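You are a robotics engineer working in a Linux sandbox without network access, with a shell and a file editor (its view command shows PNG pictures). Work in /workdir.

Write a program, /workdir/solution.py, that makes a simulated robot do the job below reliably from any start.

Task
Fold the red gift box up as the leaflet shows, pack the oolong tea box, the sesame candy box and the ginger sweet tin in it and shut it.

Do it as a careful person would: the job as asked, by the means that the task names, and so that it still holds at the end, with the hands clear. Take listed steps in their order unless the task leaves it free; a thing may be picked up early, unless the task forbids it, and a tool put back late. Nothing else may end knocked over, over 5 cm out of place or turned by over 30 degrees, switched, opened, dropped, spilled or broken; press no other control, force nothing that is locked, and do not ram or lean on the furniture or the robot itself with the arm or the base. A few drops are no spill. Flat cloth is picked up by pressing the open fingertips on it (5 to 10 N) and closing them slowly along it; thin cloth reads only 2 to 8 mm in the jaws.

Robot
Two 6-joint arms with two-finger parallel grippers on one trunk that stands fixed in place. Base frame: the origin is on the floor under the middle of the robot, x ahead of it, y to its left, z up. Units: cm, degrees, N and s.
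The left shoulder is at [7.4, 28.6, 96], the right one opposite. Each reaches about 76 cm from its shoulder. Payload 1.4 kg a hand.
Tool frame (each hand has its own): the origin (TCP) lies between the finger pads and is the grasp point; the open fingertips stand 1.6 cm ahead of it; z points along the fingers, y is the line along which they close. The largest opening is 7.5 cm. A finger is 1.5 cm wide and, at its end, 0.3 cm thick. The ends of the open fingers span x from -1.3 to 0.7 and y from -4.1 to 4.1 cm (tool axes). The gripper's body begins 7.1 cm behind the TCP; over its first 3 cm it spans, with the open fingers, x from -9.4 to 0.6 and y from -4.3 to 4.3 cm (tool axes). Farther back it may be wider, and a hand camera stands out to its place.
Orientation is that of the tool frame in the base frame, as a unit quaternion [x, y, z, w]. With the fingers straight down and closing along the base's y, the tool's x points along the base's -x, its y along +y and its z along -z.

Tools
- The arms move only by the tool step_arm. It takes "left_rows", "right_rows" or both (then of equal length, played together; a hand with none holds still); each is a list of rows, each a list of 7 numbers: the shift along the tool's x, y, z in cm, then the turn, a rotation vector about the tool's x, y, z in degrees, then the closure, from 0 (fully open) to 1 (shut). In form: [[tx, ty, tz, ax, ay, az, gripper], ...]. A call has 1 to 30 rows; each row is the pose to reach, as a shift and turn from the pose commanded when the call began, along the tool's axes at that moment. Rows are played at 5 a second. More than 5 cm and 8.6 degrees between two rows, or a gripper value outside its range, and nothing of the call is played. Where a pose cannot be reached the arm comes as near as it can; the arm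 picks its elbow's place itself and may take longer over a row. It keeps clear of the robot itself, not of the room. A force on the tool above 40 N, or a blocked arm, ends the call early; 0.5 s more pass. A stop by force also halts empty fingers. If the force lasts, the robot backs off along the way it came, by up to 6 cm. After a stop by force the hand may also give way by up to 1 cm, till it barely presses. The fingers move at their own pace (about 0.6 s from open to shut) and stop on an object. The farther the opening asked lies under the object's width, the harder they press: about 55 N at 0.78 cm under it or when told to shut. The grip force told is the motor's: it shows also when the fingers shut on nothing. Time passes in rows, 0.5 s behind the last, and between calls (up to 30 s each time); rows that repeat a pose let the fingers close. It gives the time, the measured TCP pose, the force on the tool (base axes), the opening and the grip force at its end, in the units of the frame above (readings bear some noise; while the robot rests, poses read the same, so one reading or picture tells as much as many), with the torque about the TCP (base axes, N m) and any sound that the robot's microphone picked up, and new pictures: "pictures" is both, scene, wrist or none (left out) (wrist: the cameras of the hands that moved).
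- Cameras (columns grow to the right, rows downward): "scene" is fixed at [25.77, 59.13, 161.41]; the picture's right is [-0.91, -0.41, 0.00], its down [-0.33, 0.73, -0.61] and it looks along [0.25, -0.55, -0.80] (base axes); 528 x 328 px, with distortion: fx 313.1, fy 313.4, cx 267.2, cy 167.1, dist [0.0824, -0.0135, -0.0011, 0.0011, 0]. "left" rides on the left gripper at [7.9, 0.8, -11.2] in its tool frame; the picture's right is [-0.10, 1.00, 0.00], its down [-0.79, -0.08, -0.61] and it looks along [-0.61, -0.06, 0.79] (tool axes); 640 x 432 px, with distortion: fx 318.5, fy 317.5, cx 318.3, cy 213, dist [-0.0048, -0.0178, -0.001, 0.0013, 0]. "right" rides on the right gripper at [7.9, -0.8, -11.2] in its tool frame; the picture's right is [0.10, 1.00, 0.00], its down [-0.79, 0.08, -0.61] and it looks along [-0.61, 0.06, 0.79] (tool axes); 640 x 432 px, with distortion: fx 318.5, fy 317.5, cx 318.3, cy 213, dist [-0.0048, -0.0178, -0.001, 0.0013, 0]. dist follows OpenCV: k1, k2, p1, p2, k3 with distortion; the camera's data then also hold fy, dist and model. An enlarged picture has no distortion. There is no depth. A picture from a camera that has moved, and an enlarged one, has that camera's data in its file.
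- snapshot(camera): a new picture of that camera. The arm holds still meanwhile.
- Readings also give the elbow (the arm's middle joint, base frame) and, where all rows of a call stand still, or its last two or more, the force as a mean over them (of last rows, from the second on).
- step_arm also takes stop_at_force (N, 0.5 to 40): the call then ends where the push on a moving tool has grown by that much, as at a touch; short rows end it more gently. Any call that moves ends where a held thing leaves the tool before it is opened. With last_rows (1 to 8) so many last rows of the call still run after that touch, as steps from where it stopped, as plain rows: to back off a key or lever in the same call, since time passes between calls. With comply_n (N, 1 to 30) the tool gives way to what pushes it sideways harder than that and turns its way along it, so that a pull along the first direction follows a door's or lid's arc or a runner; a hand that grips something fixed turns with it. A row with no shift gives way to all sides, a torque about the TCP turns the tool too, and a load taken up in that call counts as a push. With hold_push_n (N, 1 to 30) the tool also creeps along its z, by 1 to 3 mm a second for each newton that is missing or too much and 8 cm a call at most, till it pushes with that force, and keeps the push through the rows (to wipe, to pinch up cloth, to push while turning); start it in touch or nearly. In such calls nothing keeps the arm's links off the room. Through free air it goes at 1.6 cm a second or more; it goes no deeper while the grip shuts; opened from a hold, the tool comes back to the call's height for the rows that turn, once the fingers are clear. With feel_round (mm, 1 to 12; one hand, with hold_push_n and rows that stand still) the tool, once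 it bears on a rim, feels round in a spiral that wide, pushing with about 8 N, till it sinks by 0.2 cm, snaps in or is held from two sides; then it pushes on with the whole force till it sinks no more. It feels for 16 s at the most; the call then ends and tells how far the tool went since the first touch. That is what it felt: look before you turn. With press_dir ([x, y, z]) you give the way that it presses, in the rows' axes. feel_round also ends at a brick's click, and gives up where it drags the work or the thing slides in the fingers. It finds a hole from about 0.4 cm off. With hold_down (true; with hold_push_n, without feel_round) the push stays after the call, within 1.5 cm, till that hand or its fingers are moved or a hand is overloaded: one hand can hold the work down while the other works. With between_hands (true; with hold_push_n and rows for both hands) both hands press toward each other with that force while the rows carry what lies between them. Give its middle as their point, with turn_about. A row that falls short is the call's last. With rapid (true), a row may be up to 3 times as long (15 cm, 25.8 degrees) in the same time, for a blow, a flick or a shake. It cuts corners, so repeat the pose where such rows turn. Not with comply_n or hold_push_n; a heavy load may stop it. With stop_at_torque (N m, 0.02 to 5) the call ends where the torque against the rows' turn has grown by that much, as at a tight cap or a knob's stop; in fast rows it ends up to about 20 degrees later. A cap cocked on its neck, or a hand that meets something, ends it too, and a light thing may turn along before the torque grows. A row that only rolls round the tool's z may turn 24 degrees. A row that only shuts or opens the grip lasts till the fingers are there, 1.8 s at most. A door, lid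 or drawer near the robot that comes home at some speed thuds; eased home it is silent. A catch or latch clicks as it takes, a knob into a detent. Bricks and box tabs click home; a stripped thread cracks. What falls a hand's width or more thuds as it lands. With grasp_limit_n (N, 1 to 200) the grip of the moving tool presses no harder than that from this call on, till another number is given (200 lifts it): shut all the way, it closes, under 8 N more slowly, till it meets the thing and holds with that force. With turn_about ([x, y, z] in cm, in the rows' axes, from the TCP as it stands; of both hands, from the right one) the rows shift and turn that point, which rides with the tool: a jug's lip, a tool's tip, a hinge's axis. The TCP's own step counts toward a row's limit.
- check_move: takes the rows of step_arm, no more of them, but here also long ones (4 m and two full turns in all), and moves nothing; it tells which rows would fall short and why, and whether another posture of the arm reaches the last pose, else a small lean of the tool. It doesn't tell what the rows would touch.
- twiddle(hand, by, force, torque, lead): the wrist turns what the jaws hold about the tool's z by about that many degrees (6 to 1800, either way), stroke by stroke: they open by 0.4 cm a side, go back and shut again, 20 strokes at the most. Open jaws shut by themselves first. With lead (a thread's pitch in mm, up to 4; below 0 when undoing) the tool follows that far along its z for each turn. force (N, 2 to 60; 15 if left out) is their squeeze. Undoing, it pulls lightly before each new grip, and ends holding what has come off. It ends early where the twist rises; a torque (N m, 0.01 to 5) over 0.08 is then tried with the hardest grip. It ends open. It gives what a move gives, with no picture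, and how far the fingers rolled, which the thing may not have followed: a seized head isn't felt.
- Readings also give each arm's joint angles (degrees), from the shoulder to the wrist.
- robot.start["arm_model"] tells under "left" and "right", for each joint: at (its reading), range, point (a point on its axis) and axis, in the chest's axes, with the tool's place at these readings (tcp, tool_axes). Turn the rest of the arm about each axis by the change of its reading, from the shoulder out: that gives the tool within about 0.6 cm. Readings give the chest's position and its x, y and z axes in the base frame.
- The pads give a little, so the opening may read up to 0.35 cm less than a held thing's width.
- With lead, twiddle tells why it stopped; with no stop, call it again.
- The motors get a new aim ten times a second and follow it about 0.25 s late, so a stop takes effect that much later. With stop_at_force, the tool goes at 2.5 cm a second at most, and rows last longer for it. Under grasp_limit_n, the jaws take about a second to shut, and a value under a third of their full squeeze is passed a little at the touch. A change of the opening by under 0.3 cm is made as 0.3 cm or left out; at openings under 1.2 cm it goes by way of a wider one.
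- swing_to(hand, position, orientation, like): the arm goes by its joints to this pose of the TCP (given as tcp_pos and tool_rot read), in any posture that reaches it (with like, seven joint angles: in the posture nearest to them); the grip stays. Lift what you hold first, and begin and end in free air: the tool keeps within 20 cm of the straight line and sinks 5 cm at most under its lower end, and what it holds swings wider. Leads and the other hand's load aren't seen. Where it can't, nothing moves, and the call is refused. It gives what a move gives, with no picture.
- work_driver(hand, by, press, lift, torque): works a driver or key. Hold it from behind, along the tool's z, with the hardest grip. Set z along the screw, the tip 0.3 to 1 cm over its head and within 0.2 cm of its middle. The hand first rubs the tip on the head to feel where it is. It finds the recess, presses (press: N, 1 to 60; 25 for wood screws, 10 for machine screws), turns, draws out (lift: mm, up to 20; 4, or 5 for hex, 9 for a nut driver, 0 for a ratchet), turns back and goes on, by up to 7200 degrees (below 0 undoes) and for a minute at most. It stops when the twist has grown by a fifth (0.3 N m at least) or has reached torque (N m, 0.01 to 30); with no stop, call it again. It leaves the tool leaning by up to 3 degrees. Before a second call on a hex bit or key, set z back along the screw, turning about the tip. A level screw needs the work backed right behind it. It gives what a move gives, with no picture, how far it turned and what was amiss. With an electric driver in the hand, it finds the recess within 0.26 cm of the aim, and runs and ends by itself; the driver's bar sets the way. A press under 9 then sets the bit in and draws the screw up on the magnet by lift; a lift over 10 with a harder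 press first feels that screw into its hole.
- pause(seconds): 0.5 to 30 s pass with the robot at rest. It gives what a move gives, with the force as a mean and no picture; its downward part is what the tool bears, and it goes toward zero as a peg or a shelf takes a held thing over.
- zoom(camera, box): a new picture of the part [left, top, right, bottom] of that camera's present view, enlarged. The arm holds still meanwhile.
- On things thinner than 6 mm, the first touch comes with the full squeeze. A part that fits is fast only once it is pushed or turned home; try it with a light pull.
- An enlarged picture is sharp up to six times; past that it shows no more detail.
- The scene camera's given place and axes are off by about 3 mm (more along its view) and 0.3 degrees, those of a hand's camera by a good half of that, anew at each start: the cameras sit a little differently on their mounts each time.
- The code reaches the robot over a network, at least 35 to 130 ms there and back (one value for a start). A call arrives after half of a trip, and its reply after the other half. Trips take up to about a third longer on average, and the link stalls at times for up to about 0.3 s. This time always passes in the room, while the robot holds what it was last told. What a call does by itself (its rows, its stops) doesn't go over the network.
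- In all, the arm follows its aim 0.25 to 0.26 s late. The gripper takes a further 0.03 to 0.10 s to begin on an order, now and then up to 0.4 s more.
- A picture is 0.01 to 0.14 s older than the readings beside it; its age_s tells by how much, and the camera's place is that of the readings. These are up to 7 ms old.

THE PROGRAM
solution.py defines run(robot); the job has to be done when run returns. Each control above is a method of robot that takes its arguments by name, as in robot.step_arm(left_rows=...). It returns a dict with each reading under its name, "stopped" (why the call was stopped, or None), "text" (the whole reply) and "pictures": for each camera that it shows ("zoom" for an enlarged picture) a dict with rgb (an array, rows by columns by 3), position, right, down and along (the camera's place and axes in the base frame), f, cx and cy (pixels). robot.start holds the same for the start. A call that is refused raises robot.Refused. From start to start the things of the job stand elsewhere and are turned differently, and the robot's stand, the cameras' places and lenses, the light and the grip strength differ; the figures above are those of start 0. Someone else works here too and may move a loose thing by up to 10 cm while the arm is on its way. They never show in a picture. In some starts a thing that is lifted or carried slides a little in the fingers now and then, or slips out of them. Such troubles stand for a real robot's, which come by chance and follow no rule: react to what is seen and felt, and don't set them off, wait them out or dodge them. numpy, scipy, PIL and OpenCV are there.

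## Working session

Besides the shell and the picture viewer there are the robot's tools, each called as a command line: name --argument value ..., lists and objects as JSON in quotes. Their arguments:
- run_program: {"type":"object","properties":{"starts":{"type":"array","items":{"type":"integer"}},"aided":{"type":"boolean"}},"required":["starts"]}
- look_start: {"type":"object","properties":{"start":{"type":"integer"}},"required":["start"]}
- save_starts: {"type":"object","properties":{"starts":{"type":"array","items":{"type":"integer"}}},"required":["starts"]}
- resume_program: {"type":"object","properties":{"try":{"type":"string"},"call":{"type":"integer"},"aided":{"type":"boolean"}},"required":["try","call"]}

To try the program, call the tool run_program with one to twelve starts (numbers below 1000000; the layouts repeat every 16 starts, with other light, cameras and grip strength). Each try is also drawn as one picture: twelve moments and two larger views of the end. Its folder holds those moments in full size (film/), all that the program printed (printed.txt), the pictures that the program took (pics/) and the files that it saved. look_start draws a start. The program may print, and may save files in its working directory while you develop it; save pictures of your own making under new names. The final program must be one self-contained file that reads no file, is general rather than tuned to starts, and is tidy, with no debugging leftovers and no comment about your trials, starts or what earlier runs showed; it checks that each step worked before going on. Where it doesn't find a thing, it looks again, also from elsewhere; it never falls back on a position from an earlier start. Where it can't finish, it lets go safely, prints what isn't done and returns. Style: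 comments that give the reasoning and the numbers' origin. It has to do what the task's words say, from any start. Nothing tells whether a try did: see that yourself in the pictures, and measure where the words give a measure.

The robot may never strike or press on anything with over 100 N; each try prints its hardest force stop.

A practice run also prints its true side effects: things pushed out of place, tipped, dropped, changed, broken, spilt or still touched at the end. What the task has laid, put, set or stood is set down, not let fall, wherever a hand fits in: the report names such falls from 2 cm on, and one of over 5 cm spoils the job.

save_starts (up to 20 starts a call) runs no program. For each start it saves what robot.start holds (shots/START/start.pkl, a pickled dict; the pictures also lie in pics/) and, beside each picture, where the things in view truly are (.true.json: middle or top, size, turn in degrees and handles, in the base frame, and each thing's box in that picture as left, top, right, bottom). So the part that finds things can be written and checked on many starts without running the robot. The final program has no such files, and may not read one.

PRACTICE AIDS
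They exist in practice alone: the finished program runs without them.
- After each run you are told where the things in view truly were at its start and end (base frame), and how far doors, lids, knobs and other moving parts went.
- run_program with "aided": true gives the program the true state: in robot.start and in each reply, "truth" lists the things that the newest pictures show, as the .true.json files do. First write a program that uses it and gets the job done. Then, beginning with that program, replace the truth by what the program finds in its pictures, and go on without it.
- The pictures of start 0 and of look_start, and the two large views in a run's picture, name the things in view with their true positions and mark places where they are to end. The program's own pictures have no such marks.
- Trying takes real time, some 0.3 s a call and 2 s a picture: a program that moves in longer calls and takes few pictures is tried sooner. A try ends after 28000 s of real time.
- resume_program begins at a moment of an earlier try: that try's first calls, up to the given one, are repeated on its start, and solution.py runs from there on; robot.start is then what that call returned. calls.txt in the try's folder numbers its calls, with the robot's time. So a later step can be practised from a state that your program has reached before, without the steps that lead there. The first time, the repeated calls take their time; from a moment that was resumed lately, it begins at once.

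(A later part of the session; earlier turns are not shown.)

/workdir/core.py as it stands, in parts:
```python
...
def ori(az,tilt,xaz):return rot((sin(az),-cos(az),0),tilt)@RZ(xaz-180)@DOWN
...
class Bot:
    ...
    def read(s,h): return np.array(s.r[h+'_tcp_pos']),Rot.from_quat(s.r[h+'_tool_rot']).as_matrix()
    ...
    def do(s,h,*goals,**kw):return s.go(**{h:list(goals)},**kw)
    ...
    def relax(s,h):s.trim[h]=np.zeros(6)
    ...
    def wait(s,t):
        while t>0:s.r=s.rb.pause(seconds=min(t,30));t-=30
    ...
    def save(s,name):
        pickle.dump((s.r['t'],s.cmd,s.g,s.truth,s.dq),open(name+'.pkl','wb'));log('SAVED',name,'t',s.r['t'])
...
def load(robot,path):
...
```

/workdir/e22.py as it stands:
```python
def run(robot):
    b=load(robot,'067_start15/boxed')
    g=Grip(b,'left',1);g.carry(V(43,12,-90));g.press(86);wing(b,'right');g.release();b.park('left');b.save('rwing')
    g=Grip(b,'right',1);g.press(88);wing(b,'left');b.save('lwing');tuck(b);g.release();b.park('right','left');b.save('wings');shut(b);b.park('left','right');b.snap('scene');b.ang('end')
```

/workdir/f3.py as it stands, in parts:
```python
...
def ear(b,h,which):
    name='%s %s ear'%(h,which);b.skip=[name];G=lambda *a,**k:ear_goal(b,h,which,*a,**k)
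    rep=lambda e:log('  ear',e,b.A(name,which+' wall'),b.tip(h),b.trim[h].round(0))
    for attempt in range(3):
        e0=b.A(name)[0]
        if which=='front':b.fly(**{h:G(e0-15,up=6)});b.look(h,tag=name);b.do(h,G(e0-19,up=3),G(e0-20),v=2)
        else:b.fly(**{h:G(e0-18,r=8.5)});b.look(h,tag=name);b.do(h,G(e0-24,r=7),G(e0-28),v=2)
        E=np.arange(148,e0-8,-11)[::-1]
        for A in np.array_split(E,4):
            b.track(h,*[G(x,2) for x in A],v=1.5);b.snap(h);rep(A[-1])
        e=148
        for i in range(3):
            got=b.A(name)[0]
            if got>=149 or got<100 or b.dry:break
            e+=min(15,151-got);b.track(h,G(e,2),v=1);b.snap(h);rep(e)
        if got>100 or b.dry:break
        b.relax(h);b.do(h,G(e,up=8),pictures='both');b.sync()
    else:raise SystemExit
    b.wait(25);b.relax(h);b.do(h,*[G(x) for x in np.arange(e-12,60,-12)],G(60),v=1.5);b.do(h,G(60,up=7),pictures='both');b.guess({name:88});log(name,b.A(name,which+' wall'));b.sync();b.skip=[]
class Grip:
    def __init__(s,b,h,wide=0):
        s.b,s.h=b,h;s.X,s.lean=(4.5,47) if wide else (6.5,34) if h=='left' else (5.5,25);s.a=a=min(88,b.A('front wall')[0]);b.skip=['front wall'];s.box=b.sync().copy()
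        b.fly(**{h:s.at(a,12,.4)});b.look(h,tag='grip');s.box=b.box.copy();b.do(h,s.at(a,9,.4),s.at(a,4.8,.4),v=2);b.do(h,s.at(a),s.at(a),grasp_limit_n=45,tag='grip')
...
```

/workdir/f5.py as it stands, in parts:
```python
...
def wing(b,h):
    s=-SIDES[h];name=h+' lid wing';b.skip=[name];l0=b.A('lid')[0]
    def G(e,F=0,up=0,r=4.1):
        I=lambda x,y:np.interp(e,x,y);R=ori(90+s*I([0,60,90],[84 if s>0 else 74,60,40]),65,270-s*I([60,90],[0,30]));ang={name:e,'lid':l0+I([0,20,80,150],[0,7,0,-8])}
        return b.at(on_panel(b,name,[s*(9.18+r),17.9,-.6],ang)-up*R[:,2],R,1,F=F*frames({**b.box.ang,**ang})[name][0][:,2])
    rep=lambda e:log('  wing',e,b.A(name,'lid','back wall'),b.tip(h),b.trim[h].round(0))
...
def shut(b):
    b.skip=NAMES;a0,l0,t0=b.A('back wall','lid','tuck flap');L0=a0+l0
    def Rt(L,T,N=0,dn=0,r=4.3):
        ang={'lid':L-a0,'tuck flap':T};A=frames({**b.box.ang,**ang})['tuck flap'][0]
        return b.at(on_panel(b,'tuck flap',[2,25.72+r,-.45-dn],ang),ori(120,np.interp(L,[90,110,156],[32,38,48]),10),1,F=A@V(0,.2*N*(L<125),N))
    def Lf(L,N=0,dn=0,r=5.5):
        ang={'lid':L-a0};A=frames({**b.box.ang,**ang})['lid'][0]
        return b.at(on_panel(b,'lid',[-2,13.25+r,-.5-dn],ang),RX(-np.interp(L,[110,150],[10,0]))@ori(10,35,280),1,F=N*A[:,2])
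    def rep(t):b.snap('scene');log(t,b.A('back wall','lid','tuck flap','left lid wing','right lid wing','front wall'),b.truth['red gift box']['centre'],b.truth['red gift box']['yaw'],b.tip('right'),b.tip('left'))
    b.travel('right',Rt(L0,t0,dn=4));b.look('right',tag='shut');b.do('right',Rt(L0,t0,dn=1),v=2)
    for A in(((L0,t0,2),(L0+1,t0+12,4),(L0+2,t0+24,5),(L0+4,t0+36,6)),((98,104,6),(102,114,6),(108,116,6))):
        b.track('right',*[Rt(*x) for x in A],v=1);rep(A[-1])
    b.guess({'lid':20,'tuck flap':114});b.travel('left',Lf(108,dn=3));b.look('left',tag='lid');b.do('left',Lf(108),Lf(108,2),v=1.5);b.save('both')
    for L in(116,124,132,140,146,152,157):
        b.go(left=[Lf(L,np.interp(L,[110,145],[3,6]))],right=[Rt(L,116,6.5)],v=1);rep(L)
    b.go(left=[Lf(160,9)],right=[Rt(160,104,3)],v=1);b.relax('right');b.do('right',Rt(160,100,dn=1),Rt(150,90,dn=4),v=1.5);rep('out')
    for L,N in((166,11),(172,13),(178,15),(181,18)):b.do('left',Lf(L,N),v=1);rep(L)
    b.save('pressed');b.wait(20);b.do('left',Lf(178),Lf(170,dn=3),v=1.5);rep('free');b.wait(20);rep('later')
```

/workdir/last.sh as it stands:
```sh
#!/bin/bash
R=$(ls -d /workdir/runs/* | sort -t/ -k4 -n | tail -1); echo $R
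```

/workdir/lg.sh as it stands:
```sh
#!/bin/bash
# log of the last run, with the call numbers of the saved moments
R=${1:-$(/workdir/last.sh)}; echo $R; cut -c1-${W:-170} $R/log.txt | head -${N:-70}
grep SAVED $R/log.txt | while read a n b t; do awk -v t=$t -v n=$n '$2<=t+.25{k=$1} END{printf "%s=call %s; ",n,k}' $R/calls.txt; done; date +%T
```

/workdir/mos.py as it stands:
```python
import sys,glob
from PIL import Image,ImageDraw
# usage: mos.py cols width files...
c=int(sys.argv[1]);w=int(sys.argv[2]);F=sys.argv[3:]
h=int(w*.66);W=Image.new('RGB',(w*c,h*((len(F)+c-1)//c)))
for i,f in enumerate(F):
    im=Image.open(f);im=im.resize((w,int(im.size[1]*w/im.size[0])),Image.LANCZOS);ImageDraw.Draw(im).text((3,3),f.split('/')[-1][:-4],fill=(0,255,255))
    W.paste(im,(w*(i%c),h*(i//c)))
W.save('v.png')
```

```bash
cd /workdir; W=170 N=200 ./lg.sh | grep -v "  reg" | sed 's/BOX.*back=/BOX back=/'
```

```text
/workdir/runs/068_start15
resume 753.0 753.1
grip t 761.0 l tip [-3.48 -6.7   3.87] F [ 1. -1.  1.] w 0.24
   BOX back=89 front=90 lid=10 ~Router=90 ~Rbackear=90 ~tuckflap=3 Rfront
  wing 27 [13, 10, 90] [12.93  4.27 11.7 ] [-0. -1.  1. -2.  1.  1.]
  wing 71 [22, 28, 90] [11.42  3.05 11.9 ] [ 0.  0.  2.  3. -0.  0.]
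  wing 115 [67, 9, 90] [ 6.06 -1.08  9.89] [ 0.  1.  1.  3. -3.  0.]
  wing 148 [35, 1, 90] [ 6.35  3.93 11.42] [-0.  1. -0.  2. -1.  0.]
  wing free [37, 1, 89] [15.43  0.23 12.96] [0. 0. 0. 0. 0. 0.]
   BOX back=89 front=89 lid=7 Router=90 Rbackear=90 ~tuckflap=3 Rli
SAVED rwing t 821.2
grip t 831.0 r tip [ 3.13 -6.51  3.9 ] F [ 1. -1.  1.] w 0.24
   BOX back=89 front=89 lid=8 Router=90 Rbackear=90 ~tuckflap=3 Rlidwin
  wing 27 [14, 8, 91] [-13.18   4.51  11.43] [-0. -1.  0. -2. -0.  1.]
  wing 71 [76, 11, 91] [-10.53   1.57  10.9 ] [ 0. -0.  0. -0. -0.  1.]
  wing 115 [116, 6, 90] [-7.97  2.43 11.59] [-0. -0.  0. -1.  0.  1.]
  wing 148 [140, 3, 89] [-6.25  4.03 11.8 ] [ 0.  0. -0.  1. -1.  0.]
  wing 158 [150, 2, 88] [-5.63  4.73 11.74] [ 0.  0.  0.  1. -1.  0.]
  wing free [90, 7, 89] [-15.81   0.03  12.78] [0. 0. 0. 0. 0. 0.]
SAVED lwing t 883.0
pinched [89, 7, 3] [-0.  0. -0.  0. -0. -0.] 0.46
(86, 40) [88, 6, 30] [-0. -0.  0. -3.  0. -2.] 0.22
(74, 79) [87, -5, 71] [ 0. -0. -0. -4.  2. -3.] 0.22
(67, 100) [86, -12, 94] [ 0. -0. -1. -4.  3. -3.] 0.22
free [89, -1, 54] [0. 0. 0. 0. 0. 0.] 3.41
   BOX back=89 front=89 ~Router=90 Rbackear=90 tuckflap
SAVED wings t 947.6
  FLY UNREACH right 1.1872348266142105 [ 51.  54.  26.  67. 100. -57.]
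(93, 90, 6) [91, 10, 80, 90, 38, 89] [42.6, 12.6, 74.1] -87.0 [ 2.17  1.64 19.73] [-25.81  -9.27  20.59]
(108, 116, 6) [91, 19, 110, 90, 38, 89] [42.6, 12.6, 74.1] -87.0 [ 2.08  0.14 17.81] [-25.82  -9.24  20.57]
SAVED both t 966.8
116 [91, 25, 126, 90, 38, 89] [42.1, 12.6, 74.1] -85.0 [ 2.38 -2.52 14.27] [-2.37  4.23 11.98]
124 [91, 6, 81, 90, 38, 89] [37.5, 12.0, 74.1] -72.0 [ 3.59 -3.82 10.98] [-2.36  1.5  10.38]
132 [91, 6, 85, 90, 38, 89] [37.2, 12.0, 74.1] -72.0 [ 3.37 -3.78 10.49] [-2.73  1.09  9.68]
140 [91, 6, 89, 90, 38, 89] [36.5, 12.0, 74.1] -70.0 [ 3.02 -3.84 10.12] [-2.94  0.45  8.85]
146 [91, 5, 91, 90, 38, 89] [36.0, 12.0, 74.2] -70.0 [ 2.7  -3.89  9.91] [-3.14  0.07  8.13]
152 [91, 5, 96, 90, 38, 89] [35.8, 11.9, 74.1] -70.0 [ 2.36 -3.89  9.33] [-3.26 -0.11  7.6 ]
157 [91, 6, 98, 90, 38, 89] [35.8, 11.9, 74.2] -70.0 [ 2.27 -3.91  8.49] [-3.29 -0.11  7.34]
out [91, 5, 70, 90, 38, 89] [34.5, 11.5, 74.1] -68.0 [  2.3  -10.78  10.55] [-3.66 -1.6   6.14]
166 [91, 5, 70, 90, 38, 89] [34.3, 11.4, 74.1] -67.0 [  2.31 -10.77  10.56] [-4.07 -1.96  4.97]
172 [91, 5, 70, 90, 38, 89] [34.3, 11.4, 74.1] -67.0 [  2.31 -10.77  10.56] [-4.53 -1.96  3.9 ]
178 [91, 5, 70, 90, 38, 89] [34.3, 11.4, 74.1] -67.0 [  2.3  -10.78  10.57] [-5.06 -1.52  2.8 ]
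181 [91, 5, 70, 90, 38, 89] [34.3, 11.4, 74.1] -67.0 [  2.3  -10.78  10.57] [-5.77 -1.46  1.63]
SAVED pressed t 980.6
free [91, 5, 69, 90, 38, 89] [34.5, 11.2, 74.1] -68.0 [  2.2  -10.77  10.67] [-2.31  1.14 10.68]
later [91, 5, 69, 90, 38, 89] [34.5, 11.2, 74.1] -68.0 [  2.15 -10.8   10.75] [-2.26  1.21 10.77]
   BOX back=91 front=89 lid=5 Router=90 ~Rbackear=90 tuckflap
rwing=call 512; lwing=call 544; wings=call 571; both=call 586; pressed=call 611; 19:43:49
```

```bash
cd /workdir
python3 - <<'E'
s=open('f5.py').read()
s=s.replace("def G(e,F=0,up=0,r=4.1):","def G(e,F=0,up=0,r=None):")
s=s.replace("R=ori(90+s*I([0,60,90],[84 if s>0 else 74,60,40]),65,270-s*I([60,90],[0,30]));ang={name:e,'lid':l0+I([0,20,80,150],[0,7,0,-8])}","R=ori(90+s*I([0,50,100],[88 if s>0 else 76,72,40]),65,270-s*I([60,90],[0,30]));ang={name:e,'lid':l0+I([0,20,80,150],[0,5,0,-8])};r=r or I([0,50,100,140],[5,4.1,4,4.3])")
s=s.replace("[s*(9.18+r),17.9,-.6]","[s*(9.18+r),17.7,-.6]").replace("Rt(L0,t0,dn=4)","Rt(L0,t0,dn=3)").replace("[32,38,48]","[37,38,48]")
s=s.replace("    b.wait(25);b.relax(h);b.do(h,*[G(x) for x in np.arange(e-12,60,-12)]","    if got<100 and not b.dry:raise SystemExit\n    b.wait(25);b.relax(h);b.do(h,*[G(x) for x in np.arange(e-12,60,-12)]")
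open('f5.py','w').write(s)
E
./mk.sh f1.py f2.py f3.py f4.py f5.py e22.py; FROM=067_start15/boxed python3 fake.py 15 | cut -c1-80
```

```text
call 35 ['right'] elbow 99 lim 59 arms 25.1 body 5.8 -0.2 right lid wing/5 def p
call 65 ['left'] elbow 99 lim 33 arms 6.3 body 14.2 -0.9 lid/6 b.track(h,*[P(*x)
call 67 ['left'] elbow 99 lim 32 arms 6.2 body 13.6 -0.7 lid/6 b.wait(25);b.rela
 dry run ok
```

resume_program --try "067_start15" --call 475 --aided true

```text
start 15: the program ran to its end; ended at 782 s after 28 calls; force stops 0; side effects: gift box front is still touched; gift box right dust is still touched; picture: runs/069_start15/film.png
truly, at the start (base frame, cm): red gift box middle [48.7, 10.7, 74.1], turned 4.0 degrees; oolong tea box middle [50.7, -26.3, 75.5], turned 30.0 degrees; red gift box inside top [48.7, 11.1, 74.3], turned 4.0 degrees; sesame candy box middle [46.9, -19.7, 75.3], turned 30.0 degrees; ginger sweet tin middle [43.0, -12.9, 75.3], turned 30.0 degrees; red gift box left wall top middle [31.3, 9.5, 74.1], turned to 0.0 degrees (shut 90.0, open 0.0); red gift box left outer wall middle [35.0, 9.7, 74.1], turned to 0.0 degrees (shut 90.0, open 0.0); red gift box left inner wall middle [27.6, 9.2, 74.1], turned to 0.0 degrees (shut 90.0, open 0.0); red gift box left back ear middle [35.2, 19.4, 74.1], turned to 0.0 degrees (shut 90.0, open 0.0); red gift box left front ear middle [36.6, 0.1, 74.1], turned to -0.0 degrees (shut 90.0, open 0.0); red gift box left lid wing middle [35.6, 29.3, 74.1], turned to 0.0 degrees (shut 90.0, open 0.0); red gift box back wall middle [48.0, 20.5, 74.1], turned to -0.0 degrees (shut 90.0, open 0.0); red gift box front wall middle [49.4, 1.0, 74.1], turned to 0.0 degrees (shut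 90.0, open 0.0); red gift box lid middle [47.3, 30.1, 74.1], turned to 0.0 degrees (shut 90.0, open 0.0); red gift box right outer wall middle [62.4, 11.7, 74.1], turned to 0.0 degrees (shut 90.0, open 0.0); red gift box right back ear middle [60.9, 21.3, 74.1], turned to 0.0 degrees (shut 90.0, open 0.0)
truly, at the end (base frame, cm): red gift box middle [43.5, 12.3, 74.5], turned -89.0 degrees; oolong tea box middle [50.7, -26.2, 75.5], turned 30.0 degrees; red gift box inside top [43.9, 12.3, 74.7], turned -89.0 degrees; sesame candy box middle [46.9, -19.6, 75.3], turned 30.0 degrees; red gift box front wall middle [36.9, 12.1, 77.5], turned to 89.4 degrees (shut 90.0, open 0.0); red gift box right lid wing middle [48.4, 0.7, 87.8], turned to -1.7 degrees (shut 90.0, open 0.0); red gift box right wall top middle [43.4, 2.3, 81.3], turned to 88.6 degrees (shut 90.0, open 0.0); red gift box lid middle [48.0, 12.4, 87.7], turned to 10.3 degrees (shut 90.0, open 0.0); red gift box left inner wall middle [43.0, 21.9, 78.1], turned to 99.8 degrees (shut 90.0, open 0.0); red gift box left wall top middle [42.8, 22.3, 81.3], turned to 79.5 degrees (shut 90.0, open 0.0); red gift box left outer wall middle [43.0, 22.6, 77.9], turned to 89.7 degrees (shut 90.0, open 0.0); red gift box right inner wall middle [43.5, 2.7, 77.9], turned to 90.8 degrees (shut 90.0, open 0.0); red gift box right back ear middle [47.0, 2.4, 77.9], turned to 89.6 degrees (shut 90.0, open 0.0); red gift box right outer wall middle [43.5, 1.9, 77.9], turned to 89.6 degrees (shut 90.0, open 0.0); red gift box right front ear middle [40.0, 2.2, 77.6], turned to 89.6 degrees (shut 90.0, open 0.0); red gift box back wall middle [49.7, 12.5, 78.2], turned to 90.2 degrees (shut 90.0, open 0.0)
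truly, parts that move: red gift box left wall top turns from 90 (shut) to 0 (open) degrees: 0 at the start, 0 to 79.5 on the way, 79.5 at the end; red gift box left outer wall turns from 90 (shut) to 0 (open) degrees: 0 at the start, 0 to 89.7 on the way, 89.7 at the end; red gift box left inner wall turns from 90 (shut) to 0 (open) degrees: 0 at the start, 0 to 99.8 on the way, 99.8 at the end; red gift box left back ear turns from 90 (shut) to 0 (open) degrees: 0 at the start, 0 to 89.6 on the way, 89.6 at the end; red gift box left front ear turns from 90 (shut) to 0 (open) degrees: -0 at the start, -0 to -0 on the way, -0 at the end; red gift box left lid wing turns from 90 (shut) to 0 (open) degrees: 0 at the start, -1.1 to 0 on the way, -1.1 at the end; red gift box back wall turns from 90 (shut) to 0 (open) degrees: -0 at the start, -0 to 90.2 on the way, 90.2 at the end; red gift box front wall turns from 90 (shut) to 0 (open) degrees: 0 at the start, 0 to 90.8 on the way, 89.4 at the end
```

```bash
cd /workdir; W=170 N=200 ./lg.sh | grep -v "  reg" | grep -v BOX
```

```text
/workdir/runs/069_start15
resume 753.0 753.1
grip t 761.0 l tip [-3.49 -6.5   3.91] F [0. 0. 2.] w 0.24
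  wing 27 [7, 10, 90] [13.84  4.15 10.91] [ 0. -1.  1. -4.  0.  1.]
  wing 71 [-2, 10, 90] [10.92  2.21 11.39] [-1. -1.  1. -1.  2.  0.]
  wing 115 [-2, 11, 90] [ 8.08  2.64 11.92] [-0.  0.  0.  2.  1.  0.]
  wing 148 [-2, 10, 90] [ 6.1   3.95 11.4 ] [ 0.  1.  0.  2. -1.  0.]
19:46:59
```

```bash
cd /workdir
sed -i 's/\[s\*(9.18+r),17.7,-.6\]/[s*(9.18+r),18.1,-.6]/; s/\[5,4.1,4,4.3\]/[4.7,3.9,4,4.3]/' f5.py
sed -i 's/g.press(86)/g.press(90.5)/; s/g.press(88)/g.press(90.5)/' e22.py
sed -i "s/s.a=a=min(88,b.A('front wall')\[0\])/s.a=a=min(90,b.A('front wall')[0])/" f3.py
./mk.sh f1.py f2.py f3.py f4.py f5.py e22.py; FROM=067_start15/boxed python3 fake.py 15 | cut -c1-80
```

```text
call 2 ['left'] elbow 99 lim 36 arms 38.6 body 9.5 0.4 left lid wing/30 b.fly(**
call 5 ['left'] elbow 99 lim 40 arms 39.6 body 6.5 0.3 left lid wing/5 def press
call 65 ['left'] elbow 99 lim 33 arms 6.2 body 14.2 -0.9 lid/6 b.track(h,*[P(*x)
call 67 ['left'] elbow 99 lim 32 arms 6.0 body 13.6 -0.7 lid/6 b.wait(25);b.rela
call 70 ['right'] elbow 99 lim 61 arms 11.9 body 6.3 -0.0 right lid wing/5 b,o=s
 dry run ok
```

resume_program --try "067_start15" --call 475 --aided true

```text
start 15: the program ran to its end; ended at 783 s after 28 calls; force stops 0; side effects: gift box front is still touched; gift box right dust is still touched; picture: runs/070_start15/film.png
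truly, at the start (base frame, cm): red gift box middle [48.7, 10.7, 74.1], turned 4.0 degrees; oolong tea box middle [50.7, -26.3, 75.5], turned 30.0 degrees; red gift box inside top [48.7, 11.1, 74.3], turned 4.0 degrees; sesame candy box middle [46.9, -19.7, 75.3], turned 30.0 degrees; ginger sweet tin middle [43.0, -12.9, 75.3], turned 30.0 degrees; red gift box left wall top middle [31.3, 9.5, 74.1], turned to 0.0 degrees (shut 90.0, open 0.0); red gift box left outer wall middle [35.0, 9.7, 74.1], turned to 0.0 degrees (shut 90.0, open 0.0); red gift box left inner wall middle [27.6, 9.2, 74.1], turned to 0.0 degrees (shut 90.0, open 0.0); red gift box left back ear middle [35.2, 19.4, 74.1], turned to 0.0 degrees (shut 90.0, open 0.0); red gift box left front ear middle [36.6, 0.1, 74.1], turned to -0.0 degrees (shut 90.0, open 0.0); red gift box left lid wing middle [35.6, 29.3, 74.1], turned to 0.0 degrees (shut 90.0, open 0.0); red gift box back wall middle [48.0, 20.5, 74.1], turned to -0.0 degrees (shut 90.0, open 0.0); red gift box front wall middle [49.4, 1.0, 74.1], turned to 0.0 degrees (shut 90.0, open 0.0); red gift box lid middle [47.3, 30.1, 74.1], turned to 0.0 degrees (shut 90.0, open 0.0); red gift box right outer wall middle [62.4, 11.7, 74.1], turned to 0.0 degrees (shut 90.0, open 0.0); red gift box right back ear middle [60.9, 21.3, 74.1], turned to 0.0 degrees (shut 90.0, open 0.0)
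truly, at the end (base frame, cm): red gift box middle [43.1, 13.0, 74.1], turned -87.0 degrees; oolong tea box middle [50.7, -26.2, 75.5], turned 30.0 degrees; red gift box inside top [43.5, 13.0, 74.3], turned -87.0 degrees; sesame candy box middle [46.9, -19.6, 75.3], turned 30.0 degrees; red gift box front wall middle [36.8, 12.7, 77.5], turned to 91.1 degrees (shut 90.0, open 0.0); red gift box right lid wing middle [49.7, 2.2, 87.5], turned to 41.9 degrees (shut 90.0, open 0.0); red gift box right wall top middle [43.6, 3.0, 80.9], turned to 91.7 degrees (shut 90.0, open 0.0); red gift box left inner wall middle [42.6, 22.6, 77.7], turned to 99.8 degrees (shut 90.0, open 0.0); red gift box right back ear middle [47.3, 3.2, 77.6], turned to 89.6 degrees (shut 90.0, open 0.0); red gift box left wall top middle [42.6, 23.0, 81.0], turned to 79.5 degrees (shut 90.0, open 0.0); red gift box right inner wall middle [43.6, 3.4, 77.6], turned to 87.7 degrees (shut 90.0, open 0.0); red gift box left outer wall middle [42.6, 23.3, 77.6], turned to 89.7 degrees (shut 90.0, open 0.0); red gift box right outer wall middle [43.6, 2.6, 77.6], turned to 89.6 degrees (shut 90.0, open 0.0); red gift box lid middle [50.8, 13.4, 87.1], turned to -6.3 degrees (shut 90.0, open 0.0); red gift box right front ear middle [40.1, 2.8, 77.4], turned to 89.6 degrees (shut 90.0, open 0.0); red gift box back wall middle [49.7, 13.3, 77.6], turned to 87.2 degrees (shut 90.0, open 0.0)
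truly, parts that move: red gift box left wall top turns from 90 (shut) to 0 (open) degrees: 0 at the start, 0 to 79.5 on the way, 79.5 at the end; red gift box left outer wall turns from 90 (shut) to 0 (open) degrees: 0 at the start, 0 to 89.7 on the way, 89.7 at the end; red gift box left inner wall turns from 90 (shut) to 0 (open) degrees: 0 at the start, 0 to 99.8 on the way, 99.8 at the end; red gift box left back ear turns from 90 (shut) to 0 (open) degrees: 0 at the start, 0 to 89.6 on the way, 89.6 at the end; red gift box left front ear turns from 90 (shut) to 0 (open) degrees: -0 at the start, -0 to -0 on the way, -0 at the end; red gift box left lid wing turns from 90 (shut) to 0 (open) degrees: 0 at the start, -1.1 to 0 on the way, -1.1 at the end; red gift box back wall turns from 90 (shut) to 0 (open) degrees: -0 at the start, -0 to 89.5 on the way, 87.2 at the end; red gift box front wall turns from 90 (shut) to 0 (open) degrees: 0 at the start, 0 to 91.1 on the way, 91.1 at the end
```

```bash
cd /workdir; W=170 N=200 ./lg.sh | grep -v "  reg" | sed 's/ ~*[LRb][a-z]*=.*//'
```

```text
/workdir/runs/070_start15
resume 753.0 753.1
grip t 761.1 l tip [-3.47 -6.43  3.87] F [0. 0. 2.] w 0.24
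   BOX held 763.8 [43.2, 12.2, 74.2] -89.0 0
  wing 27 [13, 10, 90] [13.11  4.3  11.9 ] [-0. -1.  1. -3.  1.  1.]
  wing 71 [20, 29, 90] [11.57  3.23 12.07] [ 1.  0.  2.  2. -1.  1.]
  wing 115 [61, 10, 90] [ 5.64 -1.95  9.92] [ 0.  1.  1.  3. -4. -0.]
  wing 148 [42, -6, 90] [ 6.39  3.92 11.46] [-0.  1. -0.  1. -1.  0.]
19:52:44
```

```bash
cd /workdir; P=runs/070_start15/pics; ls $P/*.png | sed 's/.*\///' | tr '\n' ' '; python3 mos.py 2 520 $(ls $P/*right.png | head -4)
```

```text
526_scene.png 528_left.png 532_scene.png 534_right.png 540_right.png 545_right.png 550_right.png 554_right.png 
```

View /workdir/v.png

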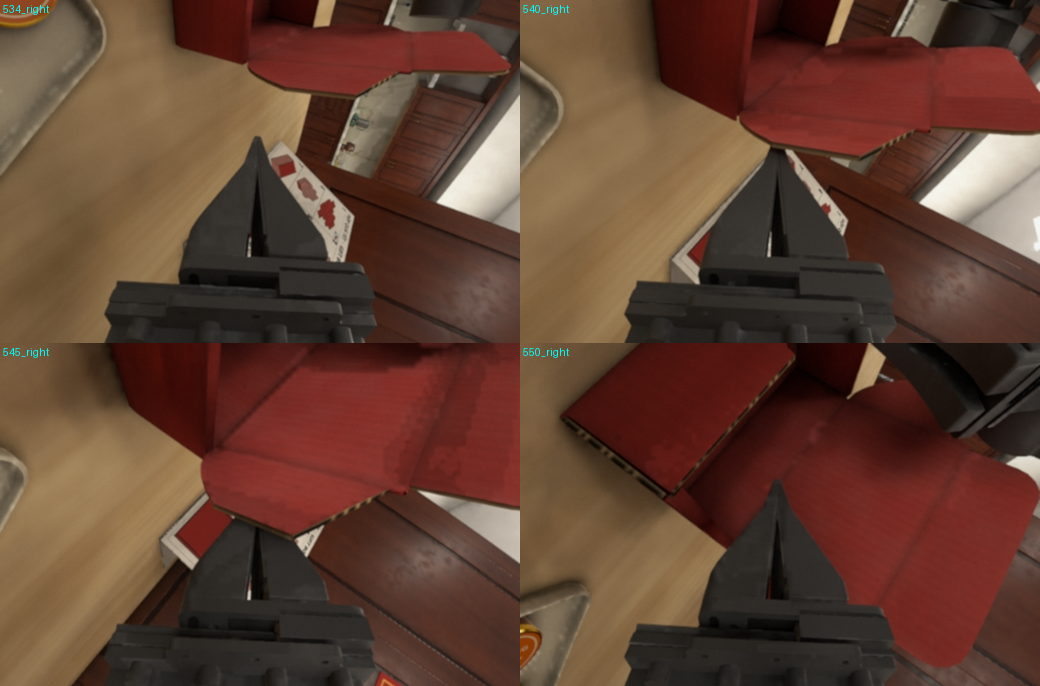

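```bash
cd /workdir; python3 - <<'E'
from PIL import Image
import glob
P='runs/070_start15/pics/'
L=sorted(glob.glob('runs/068_start15/pics/*left.png'));print([x[-12:] for x in L])
ims=[Image.open(P+'540_right.png').crop((200,90,360,210)),Image.open(P+'545_right.png').crop((170,90,330,210))]
o=Image.new('RGB',(1120,420))
for i,m in enumerate(ims):o.paste(m.resize((560,420),Image.BICUBIC).point(lambda v:min(255,v*1.6)),(560*i,0))
o.save('v.png')
E
```

```text
['527_left.png', '570_left.png', '576_left.png', '581_left.png', '586_left.png', '590_left.png', '592_left.png', '596_left.png', '598_left.png', '616_left.png', '637_left.png']
```

View /workdir/v.png

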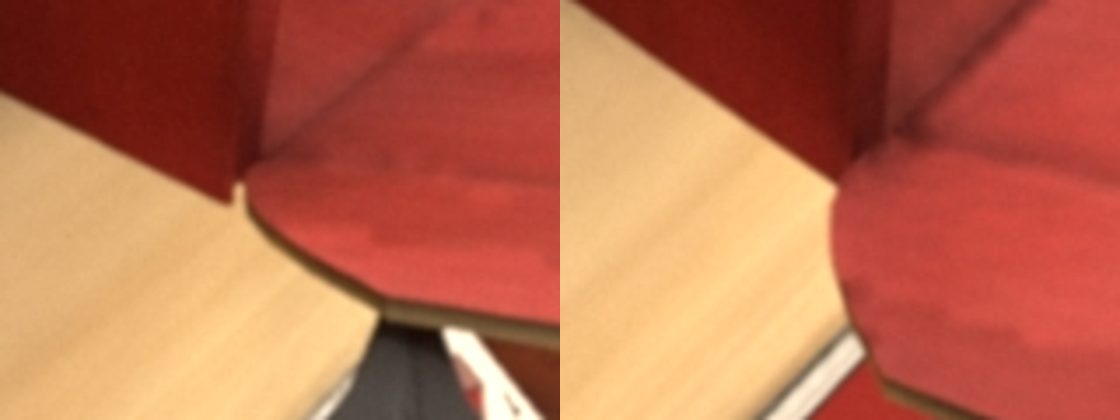

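```bash
cd /workdir
python3 - <<'E'
import json,numpy as np
for n in range(16):
    T={}
    for c in('scene','left','right'):
        for t in json.load(open(f'shots/{n}/pics/000_{c}.true.json'))['things']:T[t['name']]=t
    print(n,*['%s(%.0f,%.0f,%.0f)'%(k[:3],*T[k]['centre'][:2],T[k]['yaw']) for k in('gift tray','oolong tea box','ginger sweet tin','red gift box') if k in T], [k for k in T if 'red gift' not in k and k not in('gift tray','oolong tea box','ginger sweet tin','sesame candy box')])
E
python3 mos.py 2 560 shots/0/pics/000_right.png shots/9/pics/000_right.png
```

```text
0 gif(48,-31,125) ool(54,-26,125) gin(42,-35,125) red(48,7,-5) []
1 ool(49,-23,18) gin(44,-9,18) red(33,18,-101) []
2 gif(43,-26,-164) ool(41,-19,-164) gin(45,-34,-164) red(37,13,-45) []
3 gif(49,-11,102) ool(56,-10,102) gin(41,-13,102) red(50,13,10) []
4 ool(56,-21,97) gin(41,-23,97) red(36,15,-87) []
5 gif(40,-29,5) ool(40,-36,5) gin(39,-21,5) red(41,12,-77) []
6 ool(59,-11,132) gin(47,-21,132) red(37,29,-52) []
7 gif(39,-26,133) ool(44,-20,133) gin(33,-31,133) red(43,9,-133) []
8 gif(39,-18,104) ool(46,-16,104) gin(32,-20,104) red(33,22,-66) []
9 gif(40,-18,48) ool(46,-23,48) gin(34,-12,48) red(43,26,-74) []
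10 gif(33,-26,5) ool(34,-34,5) gin(32,-19,5) red(39,21,-57) []
11 gif(56,-29,87) ool(64,-29,87) gin(48,-29,87) red(44,5,-53) []
12 ool(64,-31,14) gin(60,-16,14) red(44,18,-86) []
13 gif(43,-16,-95) ool(35,-15,-95) gin(50,-17,-95) red(49,13,-32) []
14 gif(34,-27,-78) ool(27,-28,-78) gin(42,-25,-78) red(35,18,-98) []
15 ool(51,-26,30) gin(43,-13,30) red(49,11,4) []
```

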